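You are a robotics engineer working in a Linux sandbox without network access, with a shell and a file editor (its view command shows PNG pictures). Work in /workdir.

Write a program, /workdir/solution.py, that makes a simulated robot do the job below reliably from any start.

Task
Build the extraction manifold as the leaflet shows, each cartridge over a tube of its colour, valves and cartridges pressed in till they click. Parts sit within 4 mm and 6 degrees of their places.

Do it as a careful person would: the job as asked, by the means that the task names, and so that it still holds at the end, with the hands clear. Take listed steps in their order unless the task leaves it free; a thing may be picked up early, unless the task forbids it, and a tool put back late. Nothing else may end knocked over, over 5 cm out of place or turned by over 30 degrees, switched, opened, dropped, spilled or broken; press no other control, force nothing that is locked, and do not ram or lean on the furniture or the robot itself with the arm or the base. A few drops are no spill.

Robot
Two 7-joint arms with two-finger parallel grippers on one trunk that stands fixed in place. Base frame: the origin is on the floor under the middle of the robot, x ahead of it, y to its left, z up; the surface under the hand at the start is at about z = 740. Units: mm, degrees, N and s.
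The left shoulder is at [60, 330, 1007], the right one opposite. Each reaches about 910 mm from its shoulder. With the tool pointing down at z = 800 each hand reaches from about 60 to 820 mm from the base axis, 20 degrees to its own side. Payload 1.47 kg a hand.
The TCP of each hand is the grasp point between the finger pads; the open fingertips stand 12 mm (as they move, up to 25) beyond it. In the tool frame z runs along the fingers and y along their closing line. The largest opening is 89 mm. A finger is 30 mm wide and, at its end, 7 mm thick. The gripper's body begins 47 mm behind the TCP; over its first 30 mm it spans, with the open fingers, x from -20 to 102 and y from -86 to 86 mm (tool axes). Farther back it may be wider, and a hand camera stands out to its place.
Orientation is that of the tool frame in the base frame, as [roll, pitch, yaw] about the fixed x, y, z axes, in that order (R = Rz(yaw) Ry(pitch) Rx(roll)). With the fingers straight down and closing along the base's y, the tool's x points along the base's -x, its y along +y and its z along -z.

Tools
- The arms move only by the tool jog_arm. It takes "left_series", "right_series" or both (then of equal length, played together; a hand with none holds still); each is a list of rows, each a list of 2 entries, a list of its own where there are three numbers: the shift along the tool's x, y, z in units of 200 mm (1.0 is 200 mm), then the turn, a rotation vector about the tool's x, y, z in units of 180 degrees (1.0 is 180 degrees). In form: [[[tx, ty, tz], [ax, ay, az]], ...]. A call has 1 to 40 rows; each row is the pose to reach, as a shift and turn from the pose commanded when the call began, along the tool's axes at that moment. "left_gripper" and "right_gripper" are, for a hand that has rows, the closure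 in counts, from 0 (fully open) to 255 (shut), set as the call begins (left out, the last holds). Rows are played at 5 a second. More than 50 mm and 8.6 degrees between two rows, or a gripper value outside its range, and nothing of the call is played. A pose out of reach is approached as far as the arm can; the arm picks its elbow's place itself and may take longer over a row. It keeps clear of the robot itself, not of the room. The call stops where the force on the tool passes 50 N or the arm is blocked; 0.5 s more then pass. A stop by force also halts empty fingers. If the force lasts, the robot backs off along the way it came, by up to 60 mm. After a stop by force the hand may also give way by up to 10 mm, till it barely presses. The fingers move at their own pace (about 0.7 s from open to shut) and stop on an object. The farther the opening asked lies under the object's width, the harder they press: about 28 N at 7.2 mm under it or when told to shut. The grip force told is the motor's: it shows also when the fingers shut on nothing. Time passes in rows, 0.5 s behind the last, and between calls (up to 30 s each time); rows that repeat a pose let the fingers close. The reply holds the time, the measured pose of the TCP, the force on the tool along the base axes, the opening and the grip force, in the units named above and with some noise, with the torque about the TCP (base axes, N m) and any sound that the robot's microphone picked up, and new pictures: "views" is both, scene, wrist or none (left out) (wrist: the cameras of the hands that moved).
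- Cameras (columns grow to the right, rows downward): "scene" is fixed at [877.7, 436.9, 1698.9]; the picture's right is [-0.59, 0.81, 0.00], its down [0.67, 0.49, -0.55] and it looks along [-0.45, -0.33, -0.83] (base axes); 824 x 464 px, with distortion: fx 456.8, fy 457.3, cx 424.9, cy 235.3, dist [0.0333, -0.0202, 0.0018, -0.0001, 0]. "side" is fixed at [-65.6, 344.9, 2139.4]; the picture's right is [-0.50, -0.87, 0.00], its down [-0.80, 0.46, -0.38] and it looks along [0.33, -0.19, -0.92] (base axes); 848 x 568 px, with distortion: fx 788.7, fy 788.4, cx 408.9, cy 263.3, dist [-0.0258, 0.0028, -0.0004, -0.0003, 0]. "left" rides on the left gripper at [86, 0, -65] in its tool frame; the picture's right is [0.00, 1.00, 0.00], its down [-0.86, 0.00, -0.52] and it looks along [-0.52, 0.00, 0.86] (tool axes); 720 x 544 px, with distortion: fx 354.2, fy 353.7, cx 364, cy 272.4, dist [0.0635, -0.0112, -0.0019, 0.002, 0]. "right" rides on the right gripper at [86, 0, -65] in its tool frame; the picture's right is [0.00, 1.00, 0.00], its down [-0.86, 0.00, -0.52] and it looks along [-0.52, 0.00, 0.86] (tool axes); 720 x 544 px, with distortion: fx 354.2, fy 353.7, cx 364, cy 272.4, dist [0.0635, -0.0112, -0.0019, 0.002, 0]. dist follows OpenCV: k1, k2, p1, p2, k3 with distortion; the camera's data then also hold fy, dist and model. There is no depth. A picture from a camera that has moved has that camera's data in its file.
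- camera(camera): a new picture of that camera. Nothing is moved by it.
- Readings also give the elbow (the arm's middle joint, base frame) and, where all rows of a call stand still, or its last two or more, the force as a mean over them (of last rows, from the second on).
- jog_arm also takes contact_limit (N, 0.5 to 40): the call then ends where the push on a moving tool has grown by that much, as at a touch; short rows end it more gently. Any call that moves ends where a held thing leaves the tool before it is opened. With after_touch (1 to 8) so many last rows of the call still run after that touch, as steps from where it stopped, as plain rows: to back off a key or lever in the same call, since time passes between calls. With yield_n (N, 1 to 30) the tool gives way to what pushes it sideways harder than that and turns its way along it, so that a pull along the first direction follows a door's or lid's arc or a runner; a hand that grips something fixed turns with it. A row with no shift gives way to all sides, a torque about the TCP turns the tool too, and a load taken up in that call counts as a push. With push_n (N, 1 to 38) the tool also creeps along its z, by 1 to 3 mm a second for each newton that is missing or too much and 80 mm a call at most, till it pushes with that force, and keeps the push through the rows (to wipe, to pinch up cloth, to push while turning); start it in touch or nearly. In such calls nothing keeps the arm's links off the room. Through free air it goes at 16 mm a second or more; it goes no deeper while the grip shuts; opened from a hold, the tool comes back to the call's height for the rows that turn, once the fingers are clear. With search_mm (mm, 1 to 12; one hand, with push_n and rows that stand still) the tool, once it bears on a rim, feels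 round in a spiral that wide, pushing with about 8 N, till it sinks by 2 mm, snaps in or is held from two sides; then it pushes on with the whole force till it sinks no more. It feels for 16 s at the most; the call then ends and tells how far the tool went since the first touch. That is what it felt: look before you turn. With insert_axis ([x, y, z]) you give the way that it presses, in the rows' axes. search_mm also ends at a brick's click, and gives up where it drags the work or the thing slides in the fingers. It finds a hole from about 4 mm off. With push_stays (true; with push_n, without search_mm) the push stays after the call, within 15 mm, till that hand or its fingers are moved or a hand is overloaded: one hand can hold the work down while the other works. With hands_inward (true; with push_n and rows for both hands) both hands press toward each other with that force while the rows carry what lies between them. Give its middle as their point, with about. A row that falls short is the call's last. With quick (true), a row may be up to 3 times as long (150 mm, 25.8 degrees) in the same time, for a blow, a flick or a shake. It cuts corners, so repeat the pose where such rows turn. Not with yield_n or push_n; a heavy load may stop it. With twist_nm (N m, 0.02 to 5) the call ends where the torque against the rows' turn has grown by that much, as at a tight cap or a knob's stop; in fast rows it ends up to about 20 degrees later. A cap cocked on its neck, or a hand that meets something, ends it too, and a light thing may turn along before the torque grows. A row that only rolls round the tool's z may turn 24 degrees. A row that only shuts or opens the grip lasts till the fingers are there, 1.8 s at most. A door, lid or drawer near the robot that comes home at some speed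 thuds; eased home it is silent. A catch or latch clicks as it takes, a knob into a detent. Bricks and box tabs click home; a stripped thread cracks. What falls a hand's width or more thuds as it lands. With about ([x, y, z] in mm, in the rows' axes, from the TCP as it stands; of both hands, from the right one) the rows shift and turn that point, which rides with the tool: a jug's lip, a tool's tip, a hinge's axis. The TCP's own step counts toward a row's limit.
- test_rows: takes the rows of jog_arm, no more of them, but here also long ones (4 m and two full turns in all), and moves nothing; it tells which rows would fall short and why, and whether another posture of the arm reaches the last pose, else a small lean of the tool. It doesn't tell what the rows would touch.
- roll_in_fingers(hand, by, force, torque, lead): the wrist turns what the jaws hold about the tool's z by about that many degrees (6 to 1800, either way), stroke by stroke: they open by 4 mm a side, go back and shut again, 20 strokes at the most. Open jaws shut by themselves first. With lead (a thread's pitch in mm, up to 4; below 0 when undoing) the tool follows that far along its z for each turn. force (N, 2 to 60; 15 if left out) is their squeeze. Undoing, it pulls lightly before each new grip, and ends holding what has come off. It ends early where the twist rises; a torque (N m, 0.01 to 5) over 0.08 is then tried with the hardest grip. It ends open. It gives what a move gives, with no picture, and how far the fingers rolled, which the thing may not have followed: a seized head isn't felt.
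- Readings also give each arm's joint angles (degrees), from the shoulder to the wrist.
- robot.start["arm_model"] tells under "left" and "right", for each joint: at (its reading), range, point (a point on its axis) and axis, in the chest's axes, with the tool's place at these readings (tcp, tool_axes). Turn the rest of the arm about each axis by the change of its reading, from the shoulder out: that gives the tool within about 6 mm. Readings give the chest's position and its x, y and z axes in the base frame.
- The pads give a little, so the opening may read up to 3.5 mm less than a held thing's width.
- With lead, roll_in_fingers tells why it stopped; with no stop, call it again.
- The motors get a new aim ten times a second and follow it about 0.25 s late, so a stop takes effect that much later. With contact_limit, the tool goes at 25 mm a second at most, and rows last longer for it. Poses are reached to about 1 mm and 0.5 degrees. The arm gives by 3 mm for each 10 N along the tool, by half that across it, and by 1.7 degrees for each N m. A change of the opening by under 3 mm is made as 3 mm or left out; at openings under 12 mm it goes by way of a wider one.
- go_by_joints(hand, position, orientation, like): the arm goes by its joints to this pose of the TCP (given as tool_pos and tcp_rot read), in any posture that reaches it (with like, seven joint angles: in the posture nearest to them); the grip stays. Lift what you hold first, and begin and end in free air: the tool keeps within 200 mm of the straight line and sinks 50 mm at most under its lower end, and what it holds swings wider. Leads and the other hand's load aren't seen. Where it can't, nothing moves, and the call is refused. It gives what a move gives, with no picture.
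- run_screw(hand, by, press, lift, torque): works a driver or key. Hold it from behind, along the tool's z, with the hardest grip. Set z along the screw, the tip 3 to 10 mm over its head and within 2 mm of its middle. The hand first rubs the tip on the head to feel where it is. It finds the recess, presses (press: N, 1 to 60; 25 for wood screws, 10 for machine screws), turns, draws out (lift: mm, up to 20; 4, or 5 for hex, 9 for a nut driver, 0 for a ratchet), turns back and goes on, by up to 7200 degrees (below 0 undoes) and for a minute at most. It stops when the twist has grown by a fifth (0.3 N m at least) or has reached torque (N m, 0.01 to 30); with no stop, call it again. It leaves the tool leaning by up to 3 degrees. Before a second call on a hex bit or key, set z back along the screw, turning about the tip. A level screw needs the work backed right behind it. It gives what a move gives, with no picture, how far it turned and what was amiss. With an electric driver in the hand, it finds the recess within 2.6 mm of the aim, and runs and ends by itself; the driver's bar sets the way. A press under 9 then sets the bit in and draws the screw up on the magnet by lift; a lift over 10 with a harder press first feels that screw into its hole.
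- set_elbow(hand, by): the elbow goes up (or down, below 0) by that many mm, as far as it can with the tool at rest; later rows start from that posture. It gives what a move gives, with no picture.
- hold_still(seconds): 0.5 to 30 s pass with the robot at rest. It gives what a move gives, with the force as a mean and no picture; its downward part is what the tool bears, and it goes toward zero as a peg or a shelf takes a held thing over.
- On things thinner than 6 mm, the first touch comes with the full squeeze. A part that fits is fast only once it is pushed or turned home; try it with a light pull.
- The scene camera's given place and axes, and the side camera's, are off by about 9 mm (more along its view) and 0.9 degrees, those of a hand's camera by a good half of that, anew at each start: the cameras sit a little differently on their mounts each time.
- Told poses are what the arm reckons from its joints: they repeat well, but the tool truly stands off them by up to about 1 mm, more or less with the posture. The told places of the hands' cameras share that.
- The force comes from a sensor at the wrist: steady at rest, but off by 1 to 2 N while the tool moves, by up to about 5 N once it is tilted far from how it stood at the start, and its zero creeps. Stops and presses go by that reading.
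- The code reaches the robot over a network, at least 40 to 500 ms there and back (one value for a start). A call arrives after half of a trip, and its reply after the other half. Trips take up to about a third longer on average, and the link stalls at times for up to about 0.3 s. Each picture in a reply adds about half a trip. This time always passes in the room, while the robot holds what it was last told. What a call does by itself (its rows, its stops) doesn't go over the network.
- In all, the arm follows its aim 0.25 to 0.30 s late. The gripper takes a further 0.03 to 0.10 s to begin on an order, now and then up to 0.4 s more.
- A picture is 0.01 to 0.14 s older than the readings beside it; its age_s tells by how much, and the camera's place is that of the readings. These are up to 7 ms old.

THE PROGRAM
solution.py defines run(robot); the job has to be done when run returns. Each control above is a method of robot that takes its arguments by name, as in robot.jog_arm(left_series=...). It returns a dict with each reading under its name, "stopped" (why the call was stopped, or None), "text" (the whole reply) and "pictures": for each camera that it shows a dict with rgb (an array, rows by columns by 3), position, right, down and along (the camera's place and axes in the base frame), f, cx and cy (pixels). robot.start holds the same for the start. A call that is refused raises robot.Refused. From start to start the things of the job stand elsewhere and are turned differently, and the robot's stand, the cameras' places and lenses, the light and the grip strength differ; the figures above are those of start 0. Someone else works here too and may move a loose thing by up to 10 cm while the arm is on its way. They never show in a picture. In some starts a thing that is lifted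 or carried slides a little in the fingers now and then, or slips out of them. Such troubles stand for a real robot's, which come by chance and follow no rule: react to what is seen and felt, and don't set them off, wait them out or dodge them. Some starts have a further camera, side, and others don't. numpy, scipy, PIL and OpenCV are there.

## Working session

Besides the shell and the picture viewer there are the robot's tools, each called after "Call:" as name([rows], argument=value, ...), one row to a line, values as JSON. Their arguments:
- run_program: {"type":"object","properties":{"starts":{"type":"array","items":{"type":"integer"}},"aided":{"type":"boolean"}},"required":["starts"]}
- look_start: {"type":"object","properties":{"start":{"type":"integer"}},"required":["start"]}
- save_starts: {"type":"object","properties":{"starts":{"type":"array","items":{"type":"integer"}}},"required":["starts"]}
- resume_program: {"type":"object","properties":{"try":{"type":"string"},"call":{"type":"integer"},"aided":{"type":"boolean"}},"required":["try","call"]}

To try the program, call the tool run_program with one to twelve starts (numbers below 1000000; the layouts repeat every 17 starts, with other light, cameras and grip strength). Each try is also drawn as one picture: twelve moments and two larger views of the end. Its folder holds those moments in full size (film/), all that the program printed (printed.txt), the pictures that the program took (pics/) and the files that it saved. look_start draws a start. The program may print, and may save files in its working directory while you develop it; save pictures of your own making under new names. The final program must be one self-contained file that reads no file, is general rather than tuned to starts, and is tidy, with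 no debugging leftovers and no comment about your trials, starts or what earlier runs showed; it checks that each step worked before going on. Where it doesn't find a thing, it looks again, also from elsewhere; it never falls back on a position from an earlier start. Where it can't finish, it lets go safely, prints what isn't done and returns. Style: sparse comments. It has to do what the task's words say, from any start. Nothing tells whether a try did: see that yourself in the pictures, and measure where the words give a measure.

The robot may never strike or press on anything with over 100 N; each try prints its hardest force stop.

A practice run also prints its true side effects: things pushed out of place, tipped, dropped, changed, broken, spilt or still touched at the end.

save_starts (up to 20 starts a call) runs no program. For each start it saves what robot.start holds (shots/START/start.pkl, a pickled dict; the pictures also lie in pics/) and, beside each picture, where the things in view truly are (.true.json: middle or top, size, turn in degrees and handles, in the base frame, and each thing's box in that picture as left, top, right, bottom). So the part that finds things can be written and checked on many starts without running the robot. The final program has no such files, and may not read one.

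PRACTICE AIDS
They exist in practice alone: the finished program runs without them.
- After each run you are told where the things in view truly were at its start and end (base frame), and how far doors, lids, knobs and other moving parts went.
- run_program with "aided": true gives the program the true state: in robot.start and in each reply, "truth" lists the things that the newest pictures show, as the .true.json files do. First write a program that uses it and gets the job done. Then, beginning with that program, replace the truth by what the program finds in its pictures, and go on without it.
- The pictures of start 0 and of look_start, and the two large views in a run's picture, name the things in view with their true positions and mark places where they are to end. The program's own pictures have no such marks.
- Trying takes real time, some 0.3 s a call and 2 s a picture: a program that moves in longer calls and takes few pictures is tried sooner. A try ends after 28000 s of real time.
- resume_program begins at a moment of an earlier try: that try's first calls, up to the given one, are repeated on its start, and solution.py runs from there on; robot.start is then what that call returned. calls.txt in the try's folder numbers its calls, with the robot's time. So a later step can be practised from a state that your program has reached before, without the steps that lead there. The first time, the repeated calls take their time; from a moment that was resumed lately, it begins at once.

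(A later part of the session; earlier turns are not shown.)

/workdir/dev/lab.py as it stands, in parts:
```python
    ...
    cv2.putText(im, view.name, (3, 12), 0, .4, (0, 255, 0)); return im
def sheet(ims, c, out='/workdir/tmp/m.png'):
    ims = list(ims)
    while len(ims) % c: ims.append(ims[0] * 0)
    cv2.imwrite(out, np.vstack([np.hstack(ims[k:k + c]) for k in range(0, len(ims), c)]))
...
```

Call:
run_program(starts=[113,114,115,116,117,118,119,120,121,122,123,124], aided=false)

```text
start 113: the program ran to its end; ended at 2250 s after 981 calls; force stops 1, the hardest at 50 N; side effects: none; picture: runs/037_start113/film.png
truly, at the start (base frame, mm): manifold tank middle [550.0, 290.0, 796.0], turned -91.0 degrees; collection rack middle [554.0, 528.0, 788.0], turned 113.0 degrees; manifold lid middle [354.0, 533.0, 770.0], turned -42.0 degrees; red collection tube middle [586.0, 40.0, 787.0], turned 91.0 degrees; yellow collection tube middle [585.0, 160.0, 787.0], turned 91.0 degrees; blue collection tube middle [587.0, -40.0, 787.0], turned 91.0 degrees; red collection tube middle [585.0, 120.0, 787.0], turned 91.0 degrees; yellow collection tube middle [586.0, 0.0, 787.0], turned 91.0 degrees; blue collection tube middle [586.0, 80.0, 787.0], turned 91.0 degrees; slip valve middle [385.0, 3.0, 748.0], turned 135.0 degrees; slip valve middle [380.0, 367.0, 748.0], turned -69.0 degrees; slip valve middle [258.0, -71.0, 745.0], turned 97.0 degrees; slip valve middle [409.0, 188.0, 748.0], turned 90.0 degrees; slip valve middle [306.0, 209.0, 745.0], turned 28.0 degrees; slip valve middle [537.0, -171.0, 748.0], turned 125.0 degrees; red sorbent cartridge middle [399.0, 273.0, 749.0], turned -107.0 degrees
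truly, at the end (base frame, mm): manifold tank middle [550.0, 290.0, 796.0], turned -91.0 degrees; collection rack middle [566.0, 288.0, 799.0], turned 89.0 degrees; manifold lid middle [565.0, 289.0, 858.0], turned -91.0 degrees; red collection tube middle [542.0, 334.0, 797.0], turned 119.0 degrees; yellow collection tube middle [590.0, 287.0, 797.0], turned 108.0 degrees; blue collection tube middle [541.0, 241.0, 797.0], turned 130.0 degrees; red collection tube middle [590.0, 333.0, 797.0], turned 112.0 degrees; yellow collection tube middle [542.0, 288.0, 797.0], turned 127.0 degrees; blue collection tube middle [589.0, 242.0, 797.0], turned 115.0 degrees; slip valve middle [537.0, 244.0, 874.0], turned -91.0 degrees; slip valve middle [538.0, 336.0, 874.0], turned -94.0 degrees; slip valve middle [537.0, 290.0, 874.0], turned -91.0 degrees; slip valve middle [584.0, 243.0, 874.0], turned -92.0 degrees; slip valve middle [585.0, 289.0, 875.0], turned -90.0 degrees; slip valve middle [586.0, 335.0, 874.0], turned -92.0 degrees; red sorbent cartridge middle [542.0, 336.0, 921.0], turned 11.0 degrees

start 114: the program ran to its end; ended at 2603 s after 1124 calls; force stops 0; side effects: none; picture: runs/037_start114/film.png
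truly, at the start (base frame, mm): manifold tank middle [568.0, 94.0, 796.0], turned 10.0 degrees; collection rack middle [595.0, 345.0, 788.0], turned -99.0 degrees; manifold lid middle [427.0, 382.0, 770.0], turned -80.0 degrees; red collection tube middle [655.0, -210.0, 787.0], turned 90.0 degrees; yellow collection tube middle [655.0, -90.0, 787.0], turned 90.0 degrees; blue collection tube middle [655.0, -290.0, 787.0], turned 90.0 degrees; red collection tube middle [655.0, -130.0, 787.0], turned 90.0 degrees; yellow collection tube middle [655.0, -250.0, 787.0], turned 90.0 degrees; blue collection tube middle [655.0, -170.0, 787.0], turned 90.0 degrees; slip valve middle [443.0, 35.0, 745.0], turned -19.0 degrees; slip valve middle [388.0, -381.0, 748.0], turned 146.0 degrees; slip valve middle [473.0, -34.0, 745.0], turned 148.0 degrees; slip valve middle [374.0, -274.0, 745.0], turned 107.0 degrees; slip valve middle [475.0, -322.0, 745.0], turned 71.0 degrees; slip valve middle [609.0, -369.0, 748.0], turned 116.0 degrees; red sorbent cartridge middle [796.0, -325.0, 749.0], turned 120.0 degrees
truly, at the end (base frame, mm): manifold tank middle [568.0, 93.0, 796.0], turned 10.0 degrees; collection rack middle [567.0, 107.0, 799.0], turned -170.0 degrees; manifold lid middle [566.0, 108.0, 858.0], turned -170.0 degrees; red collection tube middle [527.0, 76.0, 797.0], turned 23.0 degrees; yellow collection tube middle [562.0, 131.0, 797.0], turned 46.0 degrees; blue collection tube middle [617.0, 92.0, 797.0], turned 87.0 degrees; red collection tube middle [518.0, 122.0, 797.0], turned -101.0 degrees; yellow collection tube middle [572.0, 84.0, 797.0], turned 55.0 degrees; blue collection tube middle [608.0, 138.0, 797.0], turned 171.0 degrees; slip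 valve middle [563.0, 128.0, 874.0], turned 10.0 degrees; slip valve middle [517.0, 120.0, 874.0], turned 10.0 degrees; slip valve middle [526.0, 73.0, 875.0], turned 10.0 degrees; slip valve middle [571.0, 81.0, 874.0], turned 11.0 degrees; slip valve middle [617.0, 89.0, 874.0], turned 11.0 degrees; slip valve middle [608.0, 136.0, 874.0], turned 10.0 degrees; red sorbent cartridge middle [525.0, 76.0, 921.0], turned -64.0 degrees
Setback: no red tube is to be had
Setback: no red tube is to be had
Setback: no red tube is to be had
Setback: no red tube is to be had
Setback: no red tube is to be had
Setback: no blue tube is to be had

start 115: the program ran to its end; ended at 2008 s after 964 calls; force stops 2, the hardest at 50 N; side effects: none; picture: runs/037_start115/film.png
truly, at the start (base frame, mm): manifold tank middle [546.0, 167.0, 796.0], turned -177.0 degrees; collection rack middle [529.0, 387.0, 788.0], turned -95.0 degrees; manifold lid middle [341.0, 374.0, 770.0], turned -52.0 degrees; red collection tube middle [555.0, -160.0, 787.0], turned 90.0 degrees; yellow collection tube middle [555.0, -40.0, 787.0], turned 90.0 degrees; blue collection tube middle [555.0, -240.0, 787.0], turned 90.0 degrees; red collection tube middle [555.0, -80.0, 787.0], turned 90.0 degrees; yellow collection tube middle [555.0, -200.0, 787.0], turned 90.0 degrees; blue collection tube middle [555.0, -120.0, 787.0], turned 90.0 degrees; slip valve middle [644.0, -120.0, 745.0], turned 153.0 degrees; slip valve middle [367.0, 194.0, 748.0], turned 77.0 degrees; slip valve middle [544.0, -298.0, 748.0], turned 116.0 degrees; slip valve middle [707.0, -152.0, 748.0], turned 169.0 degrees; slip valve middle [297.0, 12.0, 748.0], turned 74.0 degrees; slip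 valve middle [269.0, -247.0, 745.0], turned 95.0 degrees; red sorbent cartridge middle [492.0, -138.0, 749.0], turned -102.0 degrees
truly, at the end (base frame, mm): manifold tank middle [546.0, 168.0, 796.0], turned -177.0 degrees; collection rack middle [548.0, 154.0, 799.0], turned -177.0 degrees; manifold lid middle [548.0, 154.0, 858.0], turned -177.0 degrees; red collection tube middle [594.0, 181.0, 797.0], turned 139.0 degrees; yellow collection tube middle [549.0, 131.0, 797.0], turned 39.0 degrees; blue collection tube middle [501.0, 176.0, 797.0], turned 141.0 degrees; red collection tube middle [595.0, 133.0, 797.0], turned 73.0 degrees; yellow collection tube middle [547.0, 178.0, 797.0], turned 50.0 degrees; blue collection tube middle [504.0, 127.0, 797.0], turned 75.0 degrees; slip valve middle [549.0, 133.0, 874.0], turned -178.0 degrees; slip valve middle [503.0, 131.0, 874.0], turned -177.0 degrees; slip valve middle [592.0, 183.0, 874.0], turned -177.0 degrees; slip valve middle [595.0, 135.0, 874.0], turned -177.0 degrees; slip valve middle [546.0, 181.0, 874.0], turned -177.0 degrees; slip valve middle [500.0, 179.0, 874.0], turned -176.0 degrees; red sorbent cartridge middle [592.0, 180.0, 921.0], turned -77.0 degrees

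start 116: the program ran to its end; ended at 2487 s after 1030 calls; force stops 0; side effects: none; picture: runs/037_start116/film.png
truly, at the start (base frame, mm): manifold tank middle [550.0, 202.0, 796.0], turned 2.0 degrees; collection rack middle [616.0, 462.0, 788.0], turned -146.0 degrees; manifold lid middle [429.0, 441.0, 770.0], turned 74.0 degrees; red collection tube middle [655.0, -110.0, 787.0], turned 90.0 degrees; yellow collection tube middle [655.0, 10.0, 787.0], turned 90.0 degrees; blue collection tube middle [655.0, -190.0, 787.0], turned 90.0 degrees; red collection tube middle [655.0, -30.0, 787.0], turned 90.0 degrees; yellow collection tube middle [655.0, -150.0, 787.0], turned 90.0 degrees; blue collection tube middle [655.0, -70.0, 787.0], turned 90.0 degrees; slip valve middle [357.0, 48.0, 745.0], turned 117.0 degrees; slip valve middle [366.0, 208.0, 748.0], turned -60.0 degrees; slip valve middle [356.0, -82.0, 748.0], turned 145.0 degrees; slip valve middle [392.0, 97.0, 745.0], turned 130.0 degrees; slip valve middle [483.0, -154.0, 745.0], turned 120.0 degrees; slip valve middle [730.0, -168.0, 748.0], turned -4.0 degrees; red sorbent cartridge middle [710.0, -11.0, 754.0], turned 7.0 degrees
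truly, at the end (base frame, mm): manifold tank middle [550.0, 201.0, 796.0], turned 2.0 degrees; collection rack middle [550.0, 215.0, 799.0], turned -178.0 degrees; manifold lid middle [551.0, 216.0, 858.0], turned 2.0 degrees; red collection tube middle [505.0, 190.0, 797.0], turned 9.0 degrees; yellow collection tube middle [550.0, 239.0, 797.0], turned 31.0 degrees; blue collection tube middle [597.0, 193.0, 797.0], turned 104.0 degrees; red collection tube middle [504.0, 237.0, 797.0], turned -117.0 degrees; yellow collection tube middle [552.0, 192.0, 797.0], turned 41.0 degrees; blue collection tube middle [596.0, 240.0, 797.0], turned -174.0 degrees; slip valve middle [506.0, 187.0, 874.0], turned 2.0 degrees; slip valve middle [504.0, 235.0, 874.0], turned 1.0 degrees; slip valve middle [550.0, 236.0, 874.0], turned 1.0 degrees; slip valve middle [552.0, 188.0, 874.0], turned 1.0 degrees; slip valve middle [598.0, 190.0, 874.0], turned 2.0 degrees; slip valve middle [596.0, 238.0, 874.0], turned 1.0 degrees; red sorbent cartridge middle [506.0, 190.0, 921.0], turned -72.0 degrees
Setback: the left arm found no free way

start 117: the program ran to its end; ended at 2521 s after 1086 calls; force stops 1, the hardest at 50 N; side effects: none; picture: runs/037_start117/film.png
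truly, at the start (base frame, mm): manifold tank middle [524.0, 216.0, 796.0], turned -101.0 degrees; collection rack middle [567.0, 465.0, 788.0], turned 109.0 degrees; manifold lid middle [385.0, 479.0, 770.0], turned -86.0 degrees; red collection tube middle [605.0, -60.0, 787.0], turned 90.0 degrees; yellow collection tube middle [605.0, 60.0, 787.0], turned 90.0 degrees; blue collection tube middle [605.0, -140.0, 787.0], turned 90.0 degrees; red collection tube middle [605.0, 20.0, 787.0], turned 90.0 degrees; yellow collection tube middle [605.0, -100.0, 787.0], turned 90.0 degrees; blue collection tube middle [605.0, -20.0, 787.0], turned 90.0 degrees; slip valve middle [396.0, 248.0, 748.0], turned -66.0 degrees; slip valve middle [674.0, 262.0, 745.0], turned -109.0 degrees; slip valve middle [434.0, -44.0, 748.0], turned 146.0 degrees; slip valve middle [365.0, 187.0, 745.0], turned -25.0 degrees; slip valve middle [300.0, -76.0, 745.0], turned -15.0 degrees; slip valve middle [308.0, -182.0, 748.0], turned 104.0 degrees; red sorbent cartridge middle [365.0, 133.0, 749.0], turned 52.0 degrees
truly, at the end (base frame, mm): manifold tank middle [524.0, 216.0, 796.0], turned -101.0 degrees; collection rack middle [540.0, 214.0, 799.0], turned 79.0 degrees; manifold lid middle [538.0, 214.0, 858.0], turned -101.0 degrees; red collection tube middle [525.0, 263.0, 797.0], turned 115.0 degrees; yellow collection tube middle [563.0, 210.0, 797.0], turned 105.0 degrees; blue collection tube middle [508.0, 173.0, 797.0], turned 119.0 degrees; red collection tube middle [572.0, 254.0, 797.0], turned 108.0 degrees; yellow collection tube middle [516.0, 219.0, 797.0], turned 118.0 degrees; blue collection tube middle [555.0, 164.0, 797.0], turned 111.0 degrees; slip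 valve middle [549.0, 165.0, 874.0], turned -102.0 degrees; slip valve middle [558.0, 210.0, 874.0], turned -100.0 degrees; slip valve middle [502.0, 174.0, 874.0], turned -101.0 degrees; slip valve middle [511.0, 219.0, 874.0], turned -101.0 degrees; slip valve middle [567.0, 255.0, 874.0], turned -102.0 degrees; slip valve middle [520.0, 265.0, 874.0], turned -100.0 degrees; red sorbent cartridge middle [524.0, 264.0, 921.0], turned -32.0 degrees
Setback: the valve slipped out of the right hand
Setback: the right arm found no free way
Setback: the blue cartridge slipped out of the right hand

start 118: the program ran to its end; ended at 2442 s after 1061 calls; force stops 1, the hardest at 50 N; side effects: none; picture: runs/037_start118/film.png
truly, at the start (base frame, mm): manifold tank middle [444.0, 159.0, 796.0], turned -148.0 degrees; collection rack middle [589.0, 346.0, 788.0], turned -171.0 degrees; manifold lid middle [389.0, 454.0, 770.0], turned -46.0 degrees; red collection tube middle [605.0, -160.0, 787.0], turned 90.0 degrees; yellow collection tube middle [605.0, -40.0, 787.0], turned 90.0 degrees; blue collection tube middle [605.0, -240.0, 787.0], turned 90.0 degrees; red collection tube middle [605.0, -80.0, 787.0], turned 90.0 degrees; yellow collection tube middle [605.0, -200.0, 787.0], turned 90.0 degrees; blue collection tube middle [605.0, -120.0, 787.0], turned 90.0 degrees; slip valve middle [317.0, -10.0, 745.0], turned 54.0 degrees; slip valve middle [307.0, -187.0, 745.0], turned 144.0 degrees; slip valve middle [654.0, 138.0, 748.0], turned -18.0 degrees; slip valve middle [409.0, 17.0, 748.0], turned -151.0 degrees; slip valve middle [510.0, 15.0, 748.0], turned -149.0 degrees; slip valve middle [429.0, -173.0, 745.0],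 turned 157.0 degrees; red sorbent cartridge middle [643.0, 49.0, 749.0], turned 45.0 degrees
truly, at the end (base frame, mm): manifold tank middle [444.0, 159.0, 796.0], turned -148.0 degrees; collection rack middle [452.0, 146.0, 799.0], turned -148.0 degrees; manifold lid middle [452.0, 146.0, 858.0], turned -149.0 degrees; red collection tube middle [478.0, 191.0, 797.0], turned -135.0 degrees; yellow collection tube middle [465.0, 126.0, 797.0], turned 67.0 degrees; blue collection tube middle [401.0, 142.0, 797.0], turned -42.0 degrees; red collection tube middle [504.0, 151.0, 797.0], turned 99.0 degrees; yellow collection tube middle [440.0, 167.0, 797.0], turned 77.0 degrees; blue collection tube middle [426.0, 101.0, 797.0], turned 45.0 degrees; slip valve middle [463.0, 129.0, 874.0], turned -148.0 degrees; slip valve middle [502.0, 153.0, 874.0], turned -149.0 degrees; slip valve middle [438.0, 170.0, 874.0], turned -147.0 degrees; slip valve middle [424.0, 105.0, 874.0], turned -148.0 degrees; slip valve middle [477.0, 194.0, 875.0], turned -149.0 degrees; slip valve middle [399.0, 146.0, 875.0], turned -149.0 degrees; red sorbent cartridge middle [479.0, 191.0, 921.0], turned -58.0 degrees
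Setback: the left hand did not get hold of the lid
Setback: the valve slipped out of the left hand

start 119: the program ran to its end; ended at 2060 s after 979 calls; force stops 0; side effects: none; picture: runs/037_start119/film.png
truly, at the start (base frame, mm): manifold tank middle [531.0, 285.0, 796.0], turned -168.0 degrees; collection rack middle [472.0, 479.0, 788.0], turned -167.0 degrees; manifold lid middle [319.0, 297.0, 770.0], turned 115.0 degrees; red collection tube middle [555.0, -110.0, 787.0], turned 90.0 degrees; yellow collection tube middle [555.0, 10.0, 787.0], turned 90.0 degrees; blue collection tube middle [555.0, -190.0, 787.0], turned 90.0 degrees; red collection tube middle [555.0, -30.0, 787.0], turned 90.0 degrees; yellow collection tube middle [555.0, -150.0, 787.0], turned 90.0 degrees; blue collection tube middle [555.0, -70.0, 787.0], turned 90.0 degrees; slip valve middle [502.0, -167.0, 748.0], turned -95.0 degrees; slip valve middle [340.0, 156.0, 748.0], turned 22.0 degrees; slip valve middle [389.0, -88.0, 748.0], turned 0.0 degrees; slip valve middle [266.0, -121.0, 748.0], turned 54.0 degrees; slip valve middle [492.0, 150.0, 748.0], turned -24.0 degrees; slip valve middle [438.0, -270.0, 748.0], turned -109.0 degrees; red sorbent cartridge middle [581.0, 137.0, 749.0], turned -25.0 degrees
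truly, at the end (base frame, mm): manifold tank middle [531.0, 285.0, 796.0], turned -168.0 degrees; collection rack middle [533.0, 271.0, 799.0], turned 11.0 degrees; manifold lid middle [535.0, 270.0, 858.0], turned 11.0 degrees; red collection tube middle [574.0, 304.0, 797.0], turned 83.0 degrees; yellow collection tube middle [537.0, 247.0, 797.0], turned 45.0 degrees; blue collection tube middle [484.0, 285.0, 797.0], turned -92.0 degrees; red collection tube middle [582.0, 256.0, 797.0], turned 77.0 degrees; yellow collection tube middle [529.0, 295.0, 797.0], turned 55.0 degrees; blue collection tube middle [492.0, 239.0, 797.0], turned 81.0 degrees; slip valve middle [484.0, 288.0, 874.0], turned -169.0 degrees; slip valve middle [494.0, 241.0, 875.0], turned -168.0 degrees; slip valve middle [529.0, 297.0, 874.0], turned -168.0 degrees; slip valve middle [574.0, 306.0, 874.0], turned -168.0 degrees; slip valve middle [539.0, 250.0, 874.0], turned -168.0 degrees; slip valve middle [584.0, 259.0, 874.0], turned -168.0 degrees; red sorbent cartridge middle [575.0, 303.0, 921.0], turned -77.0 degrees

start 120: the program ran to its end; ended at 2009 s after 947 calls; force stops 0; side effects: none; picture: runs/037_start120/film.png
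truly, at the start (base frame, mm): manifold tank middle [456.0, 174.0, 796.0], turned 176.0 degrees; collection rack middle [538.0, 355.0, 788.0], turned -50.0 degrees; manifold lid middle [354.0, 420.0, 770.0], turned -86.0 degrees; red collection tube middle [586.0, -143.0, 787.0], turned 90.0 degrees; yellow collection tube middle [586.0, -23.0, 787.0], turned 90.0 degrees; blue collection tube middle [586.0, -223.0, 787.0], turned 90.0 degrees; red collection tube middle [586.0, -63.0, 787.0], turned 90.0 degrees; yellow collection tube middle [586.0, -183.0, 787.0], turned 90.0 degrees; blue collection tube middle [586.0, -103.0, 787.0], turned 90.0 degrees; slip valve middle [659.0, 237.0, 748.0], turned -130.0 degrees; slip valve middle [291.0, -141.0, 748.0], turned 146.0 degrees; slip valve middle [433.0, 8.0, 748.0], turned 2.0 degrees; slip valve middle [314.0, -87.0, 748.0], turned 152.0 degrees; slip valve middle [376.0, -249.0, 748.0], turned -91.0 degrees; slip valve middle [324.0, -226.0, 748.0], turned -179.0 degrees; red sorbent cartridge middle [657.0, 53.0, 749.0], turned 78.0 degrees
truly, at the end (base frame, mm): manifold tank middle [456.0, 174.0, 796.0], turned 176.0 degrees; collection rack middle [455.0, 158.0, 799.0], turned 177.0 degrees; manifold lid middle [456.0, 159.0, 858.0], turned 176.0 degrees; red collection tube middle [503.0, 179.0, 797.0], turned -171.0 degrees; yellow collection tube middle [454.0, 134.0, 797.0], turned 31.0 degrees; blue collection tube middle [412.0, 185.0, 797.0], turned -107.0 degrees; red collection tube middle [500.0, 131.0, 797.0], turned 63.0 degrees; yellow collection tube middle [457.0, 182.0, 797.0], turned 41.0 degrees; blue collection tube middle [408.0, 137.0, 797.0], turned 67.0 degrees; slip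 valve middle [408.0, 142.0, 874.0], turned 177.0 degrees; slip valve middle [500.0, 136.0, 874.0], turned 176.0 degrees; slip valve middle [411.0, 189.0, 875.0], turned 176.0 degrees; slip valve middle [454.0, 139.0, 874.0], turned 177.0 degrees; slip valve middle [457.0, 187.0, 874.0], turned 176.0 degrees; slip valve middle [503.0, 184.0, 874.0], turned 176.0 degrees; red sorbent cartridge middle [503.0, 180.0, 921.0], turned 170.0 degrees

start 121: the program ran to its end; ended at 1855 s after 894 calls; force stops 2, the hardest at 50 N; side effects: none; picture: runs/037_start121/film.png
truly, at the start (base frame, mm): manifold tank middle [540.0, 250.0, 796.0], turned 93.0 degrees; collection rack middle [544.0, 433.0, 788.0], turned 174.0 degrees; manifold lid middle [316.0, 296.0, 770.0], turned 169.0 degrees; red collection tube middle [535.0, -51.0, 787.0], turned 90.0 degrees; yellow collection tube middle [535.0, 69.0, 787.0], turned 90.0 degrees; blue collection tube middle [536.0, -131.0, 787.0], turned 90.0 degrees; red collection tube middle [535.0, 29.0, 787.0], turned 90.0 degrees; yellow collection tube middle [536.0, -91.0, 787.0], turned 90.0 degrees; blue collection tube middle [535.0, -11.0, 787.0], turned 90.0 degrees; slip valve middle [260.0, 94.0, 748.0], turned 87.0 degrees; slip valve middle [260.0, -68.0, 745.0], turned 123.0 degrees; slip valve middle [459.0, -247.0, 748.0], turned -146.0 degrees; slip valve middle [654.0, -147.0, 745.0], turned -98.0 degrees; slip valve middle [613.0, -40.0, 748.0], turned -58.0 degrees; slip valve middle [353.0, -224.0, 745.0], turned 21.0 degrees; red sorbent cartridge middle [605.0, -224.0, 749.0], turned -102.0 degrees
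truly, at the end (base frame, mm): manifold tank middle [540.0, 250.0, 796.0], turned 93.0 degrees; collection rack middle [525.0, 249.0, 799.0], turned 93.0 degrees; manifold lid middle [526.0, 250.0, 858.0], turned 93.0 degrees; red collection tube middle [552.0, 206.0, 797.0], turned 104.0 degrees; yellow collection tube middle [501.0, 248.0, 797.0], turned 123.0 degrees; blue collection tube middle [546.0, 296.0, 797.0], turned 138.0 degrees; red collection tube middle [504.0, 202.0, 797.0], turned 97.0 degrees; yellow collection tube middle [548.0, 251.0, 797.0], turned 136.0 degrees; blue collection tube middle [498.0, 293.0, 797.0], turned 130.0 degrees; slip valve middle [553.0, 251.0, 874.0], turned 94.0 degrees; slip valve middle [551.0, 297.0, 874.0], turned 93.0 degrees; slip valve middle [508.0, 203.0, 874.0], turned 94.0 degrees; slip valve middle [503.0, 294.0, 874.0], turned 93.0 degrees; slip valve middle [556.0, 205.0, 874.0], turned 93.0 degrees; slip valve middle [505.0, 249.0, 874.0], turned 93.0 degrees; red sorbent cartridge middle [504.0, 202.0, 921.0], turned 3.0 degrees
Setback: the left hand did not get hold of the lid

start 122: the program ran to its end; ended at 2149 s after 955 calls; force stops 0; side effects: none; picture: runs/037_start122/film.png
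truly, at the start (base frame, mm): manifold tank middle [390.0, 263.0, 796.0], turned 16.0 degrees; collection rack middle [662.0, 440.0, 788.0], turned 31.0 degrees; manifold lid middle [380.0, 510.0, 770.0], turned 131.0 degrees; red collection tube middle [595.0, -133.0, 787.0], turned 86.0 degrees; yellow collection tube middle [604.0, -14.0, 787.0], turned 86.0 degrees; blue collection tube middle [589.0, -213.0, 787.0], turned 86.0 degrees; red collection tube middle [601.0, -54.0, 787.0], turned 86.0 degrees; yellow collection tube middle [592.0, -173.0, 787.0], turned 86.0 degrees; blue collection tube middle [598.0, -94.0, 787.0], turned 86.0 degrees; slip valve middle [535.0, 245.0, 748.0], turned -64.0 degrees; slip valve middle [622.0, 150.0, 748.0], turned -34.0 degrees; slip valve middle [319.0, -191.0, 748.0], turned 70.0 degrees; slip valve middle [415.0, -267.0, 745.0], turned 91.0 degrees; slip valve middle [472.0, 97.0, 748.0], turned 76.0 degrees; slip valve middle [300.0, -83.0, 745.0], turned 162.0 degrees; red sorbent cartridge middle [640.0, 237.0, 749.0], turned 142.0 degrees
truly, at the end (base frame, mm): manifold tank middle [390.0, 263.0, 796.0], turned 16.0 degrees; collection rack middle [387.0, 278.0, 799.0], turned 16.0 degrees; manifold lid middle [387.0, 277.0, 858.0], turned 16.0 degrees; red collection tube middle [350.0, 242.0, 797.0], turned 23.0 degrees; yellow collection tube middle [381.0, 301.0, 797.0], turned 44.0 degrees; blue collection tube middle [438.0, 268.0, 797.0], turned 88.0 degrees; red collection tube middle [336.0, 289.0, 797.0], turned 77.0 degrees; yellow collection tube middle [394.0, 256.0, 797.0], turned 56.0 degrees; blue collection tube middle [424.0, 315.0, 797.0], turned 80.0 degrees; slip valve middle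 [351.0, 237.0, 874.0], turned 15.0 degrees; slip valve middle [382.0, 297.0, 874.0], turned 16.0 degrees; slip valve middle [439.0, 264.0, 874.0], turned 16.0 degrees; slip valve middle [395.0, 251.0, 874.0], turned 17.0 degrees; slip valve middle [337.0, 284.0, 874.0], turned 16.0 degrees; slip valve middle [426.0, 310.0, 874.0], turned 16.0 degrees; red sorbent cartridge middle [336.0, 287.0, 921.0], turned -89.0 degrees
Setback: the left hand did not get hold of the rack

start 123: the program ran to its end; ended at 1951 s after 909 calls; force stops 0; side effects: none; picture: runs/037_start123/film.png
truly, at the start (base frame, mm): manifold tank middle [361.0, 240.0, 796.0], turned 0.0 degrees; collection rack middle [700.0, 494.0, 788.0], turned -47.0 degrees; manifold lid middle [421.0, 489.0, 770.0], turned -123.0 degrees; red collection tube middle [586.0, -34.0, 787.0], turned 88.0 degrees; yellow collection tube middle [589.0, 86.0, 787.0], turned 88.0 degrees; blue collection tube middle [584.0, -114.0, 787.0], turned 88.0 degrees; red collection tube middle [588.0, 46.0, 787.0], turned 88.0 degrees; yellow collection tube middle [585.0, -74.0, 787.0], turned 88.0 degrees; blue collection tube middle [587.0, 6.0, 787.0], turned 88.0 degrees; slip valve middle [367.0, 125.0, 748.0], turned 39.0 degrees; slip valve middle [526.0, 270.0, 748.0], turned -65.0 degrees; slip valve middle [430.0, -40.0, 748.0], turned 171.0 degrees; slip valve middle [288.0, 101.0, 748.0], turned 18.0 degrees; slip valve middle [430.0, -206.0, 748.0], turned -74.0 degrees; slip valve middle [293.0, -87.0, 748.0], turned 100.0 degrees; red sorbent cartridge middle [505.0, 344.0, 749.0], turned -164.0 degrees
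truly, at the end (base frame, mm): manifold tank middle [361.0, 240.0, 796.0], turned 0.0 degrees; collection rack middle [362.0, 253.0, 799.0], turned -180.0 degrees; manifold lid middle [362.0, 254.0, 858.0], turned -180.0 degrees; red collection tube middle [317.0, 230.0, 797.0], turned 64.0 degrees; yellow collection tube middle [363.0, 277.0, 797.0], turned 24.0 degrees; blue collection tube middle [409.0, 229.0, 797.0], turned 70.0 degrees; red collection tube middle [317.0, 277.0, 797.0], turned 57.0 degrees; yellow collection tube middle [362.0, 229.0, 797.0], turned 37.0 degrees; blue collection tube middle [408.0, 277.0, 797.0], turned 61.0 degrees; slip valve middle [362.0, 226.0, 874.0], turned -1.0 degrees; slip valve middle [316.0, 274.0, 874.0], turned 1.0 degrees; slip valve middle [408.0, 226.0, 874.0], turned 0.0 degrees; slip valve middle [362.0, 274.0, 874.0], turned 0.0 degrees; slip valve middle [316.0, 226.0, 874.0], turned 0.0 degrees; slip valve middle [408.0, 274.0, 874.0], turned 0.0 degrees; red sorbent cartridge middle [316.0, 229.0, 921.0], turned -90.0 degrees

start 124: the program ran to its end; ended at 2133 s after 1005 calls; force stops 0; side effects: none; picture: runs/037_start124/film.png
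truly, at the start (base frame, mm): manifold tank middle [487.0, 300.0, 796.0], turned -104.0 degrees; collection rack middle [643.0, 509.0, 788.0], turned 105.0 degrees; manifold lid middle [466.0, 553.0, 770.0], turned 100.0 degrees; red collection tube middle [697.0, -13.0, 787.0], turned 97.0 degrees; yellow collection tube middle [682.0, 106.0, 787.0], turned 97.0 degrees; blue collection tube middle [706.0, -92.0, 787.0], turned 97.0 degrees; red collection tube middle [687.0, 67.0, 787.0], turned 97.0 degrees; yellow collection tube middle [701.0, -53.0, 787.0], turned 97.0 degrees; blue collection tube middle [692.0, 27.0, 787.0], turned 97.0 degrees; slip valve middle [719.0, 354.0, 748.0], turned -162.0 degrees; slip valve middle [351.0, -87.0, 745.0], turned 61.0 degrees; slip valve middle [683.0, 204.0, 745.0], turned 125.0 degrees; slip valve middle [440.0, 169.0, 745.0], turned -18.0 degrees; slip valve middle [477.0, -101.0, 746.0], turned 6.0 degrees; slip valve middle [479.0, 41.0, 748.0], turned 165.0 degrees; red sorbent cartridge middle [606.0, 109.0, 749.0], turned 85.0 degrees
truly, at the end (base frame, mm): manifold tank middle [487.0, 300.0, 796.0], turned -104.0 degrees; collection rack middle [503.0, 297.0, 799.0], turned 76.0 degrees; manifold lid middle [503.0, 295.0, 858.0], turned 76.0 degrees; red collection tube middle [491.0, 348.0, 797.0], turned -99.0 degrees; yellow collection tube middle [527.0, 292.0, 797.0], turned 103.0 degrees; blue collection tube middle [469.0, 259.0, 797.0], turned -3.0 degrees; red collection tube middle [538.0, 336.0, 797.0], turned 106.0 degrees; yellow collection tube middle [480.0, 302.0, 797.0], turned 114.0 degrees; blue collection tube middle [515.0, 246.0, 797.0], turned 79.0 degrees; slip valve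 middle [533.0, 335.0, 874.0], turned -104.0 degrees; slip valve middle [522.0, 290.0, 874.0], turned -106.0 degrees; slip valve middle [487.0, 346.0, 874.0], turned -103.0 degrees; slip valve middle [512.0, 246.0, 874.0], turned -104.0 degrees; slip valve middle [465.0, 257.0, 874.0], turned -103.0 degrees; slip valve middle [476.0, 302.0, 874.0], turned -104.0 degrees; red sorbent cartridge middle [537.0, 334.0, 921.0], turned 2.0 degrees
```

```bash
cd /workdir && ls runs/037_start114 runs/037_start114/film; ls runs/037_start114/pics | tail -8; ls runs/037_start114/pics | wc -l; head -c 600 runs/037_start114/calls.txt; echo; tail -n 5 runs/037_start114/calls.txt | cut -c1-300; cat runs/037_start114/printed.txt
```

```text
runs/037_start114:
calls.txt
film
film.png
pics
printed.txt
solution.py

runs/037_start114/film:
00_0s.png
01_61s.png
02_137s.png
03_219s.png
04_361s.png
05_626s.png
06_905s.png
07_1239s.png
08_1530s.png
09_1888s.png
10_2206s.png
11_2603s.png
962_left.json
962_left.png
964_left.json
964_left.png
978_left.json
978_left.png
981_left.json
981_left.png
432
1 3.1 s go_by_joints
2 9.8 s go_by_joints
3 10.6 s jog_arm
4 17.7 s go_by_joints
5 18.5 s jog_arm
6 23.1 s go_by_joints
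7 23.9 s jog_arm
8 26.1 s go_by_joints
9 27.0 s jog_arm
10 31.7 s go_by_joints
11 32.5 s jog_arm
12 33.5 s go_by_joints
13 37.5 s go_by_joints
14 38.4 s go_by_joints
15 39.2 s jog_arm
16 41.2 s go_by_joints
17 42.0 s jog_arm
18 47.6 s go_by_joints
19 48.5 s jog_arm
20 56.0 s go_by_joints
21 58.3 s go_by_joints
22 59.1 s jog_arm
23 60.6 s go_by_joints
24 61.4 s jog_arm
25 66.1 s go_by_joints
26 66.9 s jog_arm
27 68.7 s go_by_joints
28 69.5 s jog_arm
29 73.1 s go_by_joints
30 7
1115 2593.8 s go_by_joints
1116 2594.6 s jog_arm
1117 2597.1 s go_by_joints
1118 2597.9 s jog_arm
1119 2602.7 s go_by_joints
Setback: no red tube is to be had
Setback: no red tube is to be had
Setback: no red tube is to be had
Setback: no red tube is to be had
Setback: no red tube is to be had
Setback: no blue tube is to be had
```

View /workdir/runs/037_start114/film.png

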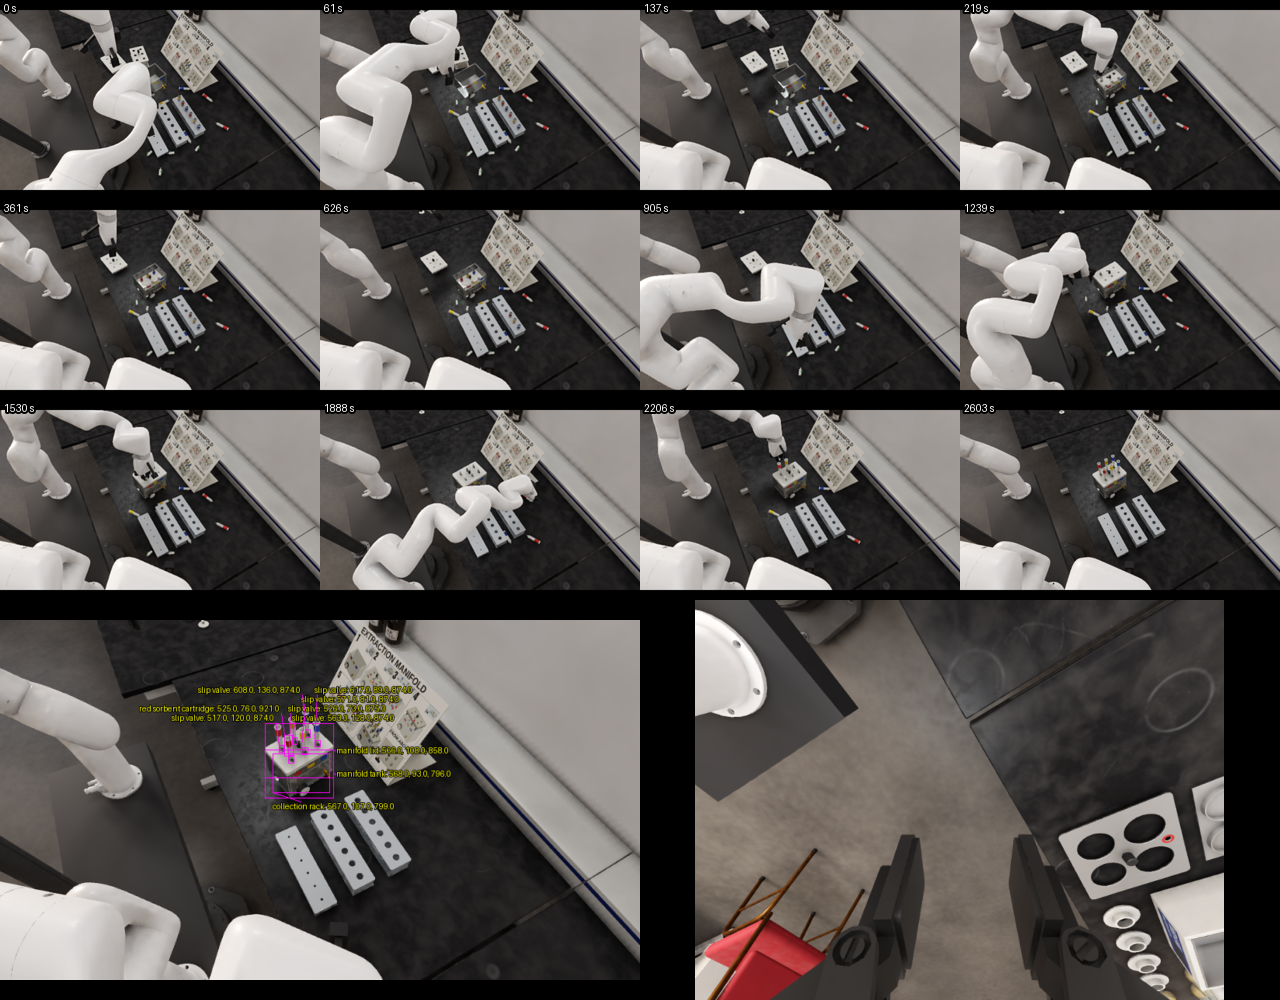

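```bash
cd /workdir && cat > dev/ends.py <<'EOF'
import sys,glob,cv2,numpy as np,os
ims=[]
for d in sorted(glob.glob(f'/workdir/runs/{sys.argv[1]}_*')):
    fs=sorted(glob.glob(d+'/pics/*_left.png'),key=lambda f:int(os.path.basename(f).split('_')[0]))
    for f in fs[-3:][::2] if len(sys.argv)>2 else fs[-1:]:
        im=cv2.imread(f); h,w=im.shape[:2]; im=im[h//2-170:h//2+150,w//2-190:w//2+190].copy()
        cv2.putText(im,d.split('start')[-1],(4,18),0,.6,(0,255,0),2); ims.append(im)
while len(ims)%4: ims.append(ims[0]*0)
cv2.imwrite('/workdir/tmp/m.png',np.vstack([np.hstack(ims[k:k+4]) for k in range(0,len(ims),4)]))
EOF
python3 dev/ends.py 037; grep -c "Not done" runs/037_*/printed.txt
```

```text
runs/037_start113/printed.txt:0
runs/037_start114/printed.txt:0
runs/037_start115/printed.txt:0
runs/037_start116/printed.txt:0
runs/037_start117/printed.txt:0
runs/037_start118/printed.txt:0
runs/037_start119/printed.txt:0
runs/037_start120/printed.txt:0
runs/037_start121/printed.txt:0
runs/037_start122/printed.txt:0
runs/037_start123/printed.txt:0
runs/037_start124/printed.txt:0
```

View /workdir/tmp/m.png

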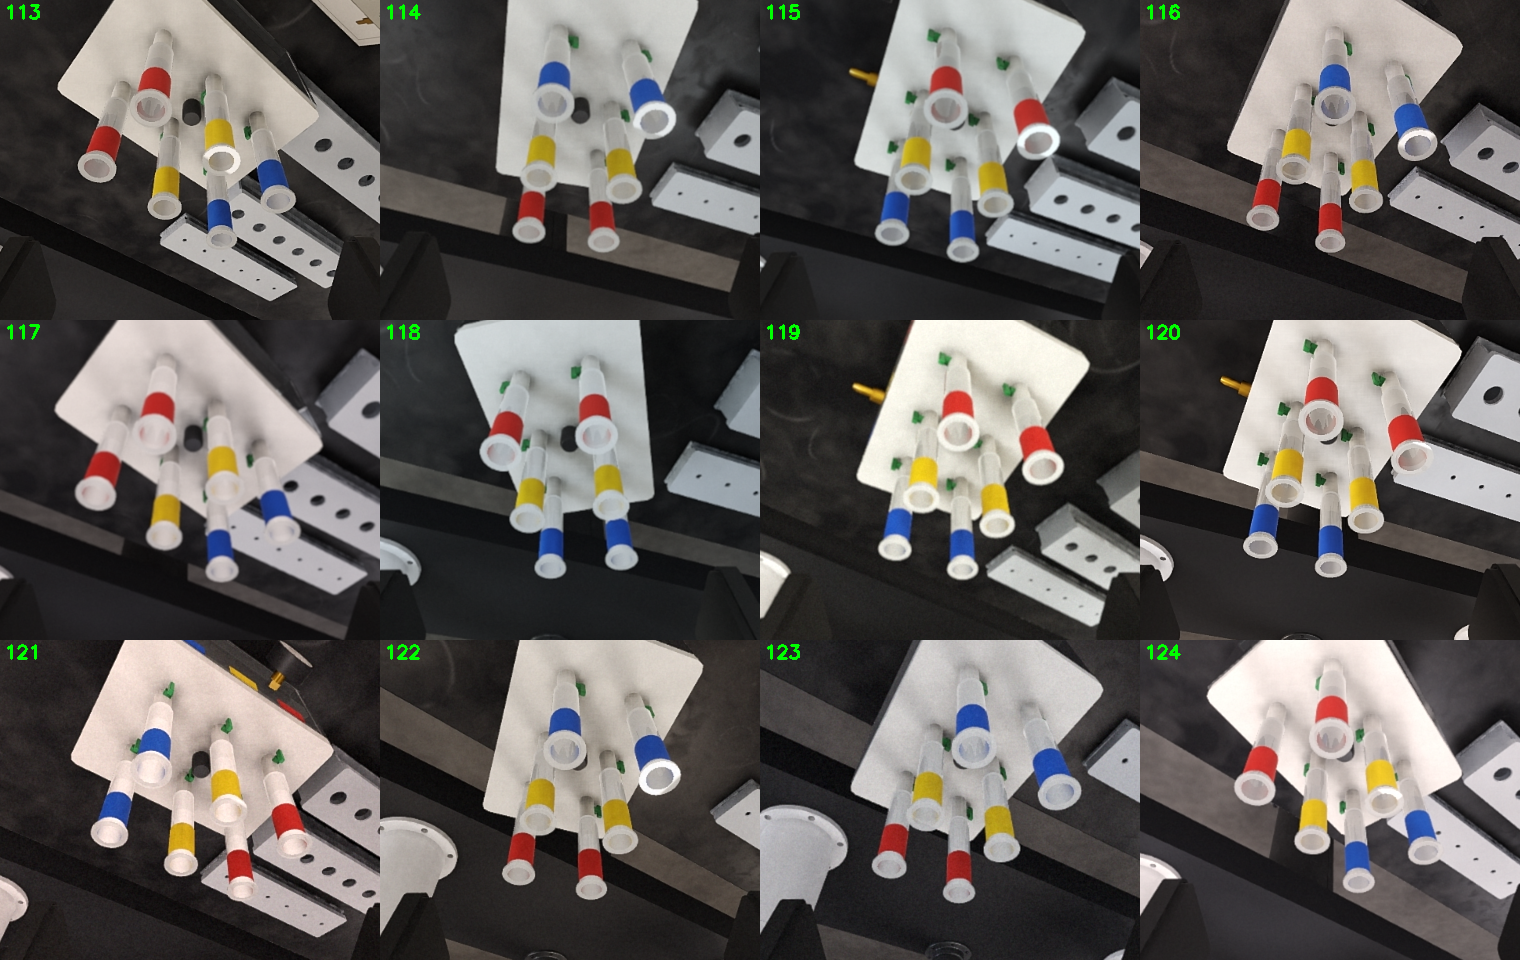

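```bash
cd /workdir && cat runs/037_start114/pics/003_left.json; echo; ls runs/037_start114/pics | grep png | sort -n | head -130 | tr '\n' ' '
```

```text
000_left.png 000_right.png 000_scene.png 000_side.png 004_left.png 007_left.png 010_left.png 012_left.png 015_left.png 020_left.png 022_left.png 025_left.png 029_right.png 031_right.png 034_right.png 037_right.png 040_right.png 045_right.png 047_right.png 050_right.png 052_right.png 056_left.png 058_left.png 061_left.png 063_left.png 073_left.png 085_left.png 088_left.png 098_left.png 110_left.png 112_left.png 121_left.png 133_left.png 135_left.png 144_left.png 156_left.png 158_left.png 162_left.png 165_left.png 167_left.png 169_left.png 172_right.png 174_right.png 177_right.png 179_right.png 183_left.png 185_left.png 189_left.png 192_left.png 194_left.png 196_left.png 199_right.png 201_right.png 203_right.png 206_right.png 210_left.png 212_left.png 216_left.png 218_left.png 221_left.png 223_left.png 226_right.png 228_right.png 230_right.png 232_right.png 236_left.png 238_left.png 242_left.png 244_left.png 246_left.png 249_left.png 252_right.png 254_right.png 256_right.png 258_right.png 262_left.png 264_left.png 268_left.png 270_left.png 272_left.png 274_left.png 278_right.png 280_right.png 282_right.png 284_right.png 288_left.png 290_left.png 298_left.png 309_left.png 311_left.png 319_left.png 330_left.png 332_left.png 336_left.png 338_left.png 340_left.png 342_left.png 346_right.png 348_right.png 350_right.png 352_right.png 356_left.png 358_left.png 366_left.png 376_left.png 379_left.png 381_left.png 383_left.png 385_left.png 387_left.png 389_left.png 397_left.png 407_left.png 410_left.png 412_left.png 414_left.png 416_left.png 418_left.png 420_left.png 422_left.png 424_left.png 427_right.png 429_right.png 439_left.png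 441_left.png 454_left.png 457_left.png 473_right.png 475_right.png 488_right.png cat: runs/037_start114/pics/003_left.json: No such file or directory
```

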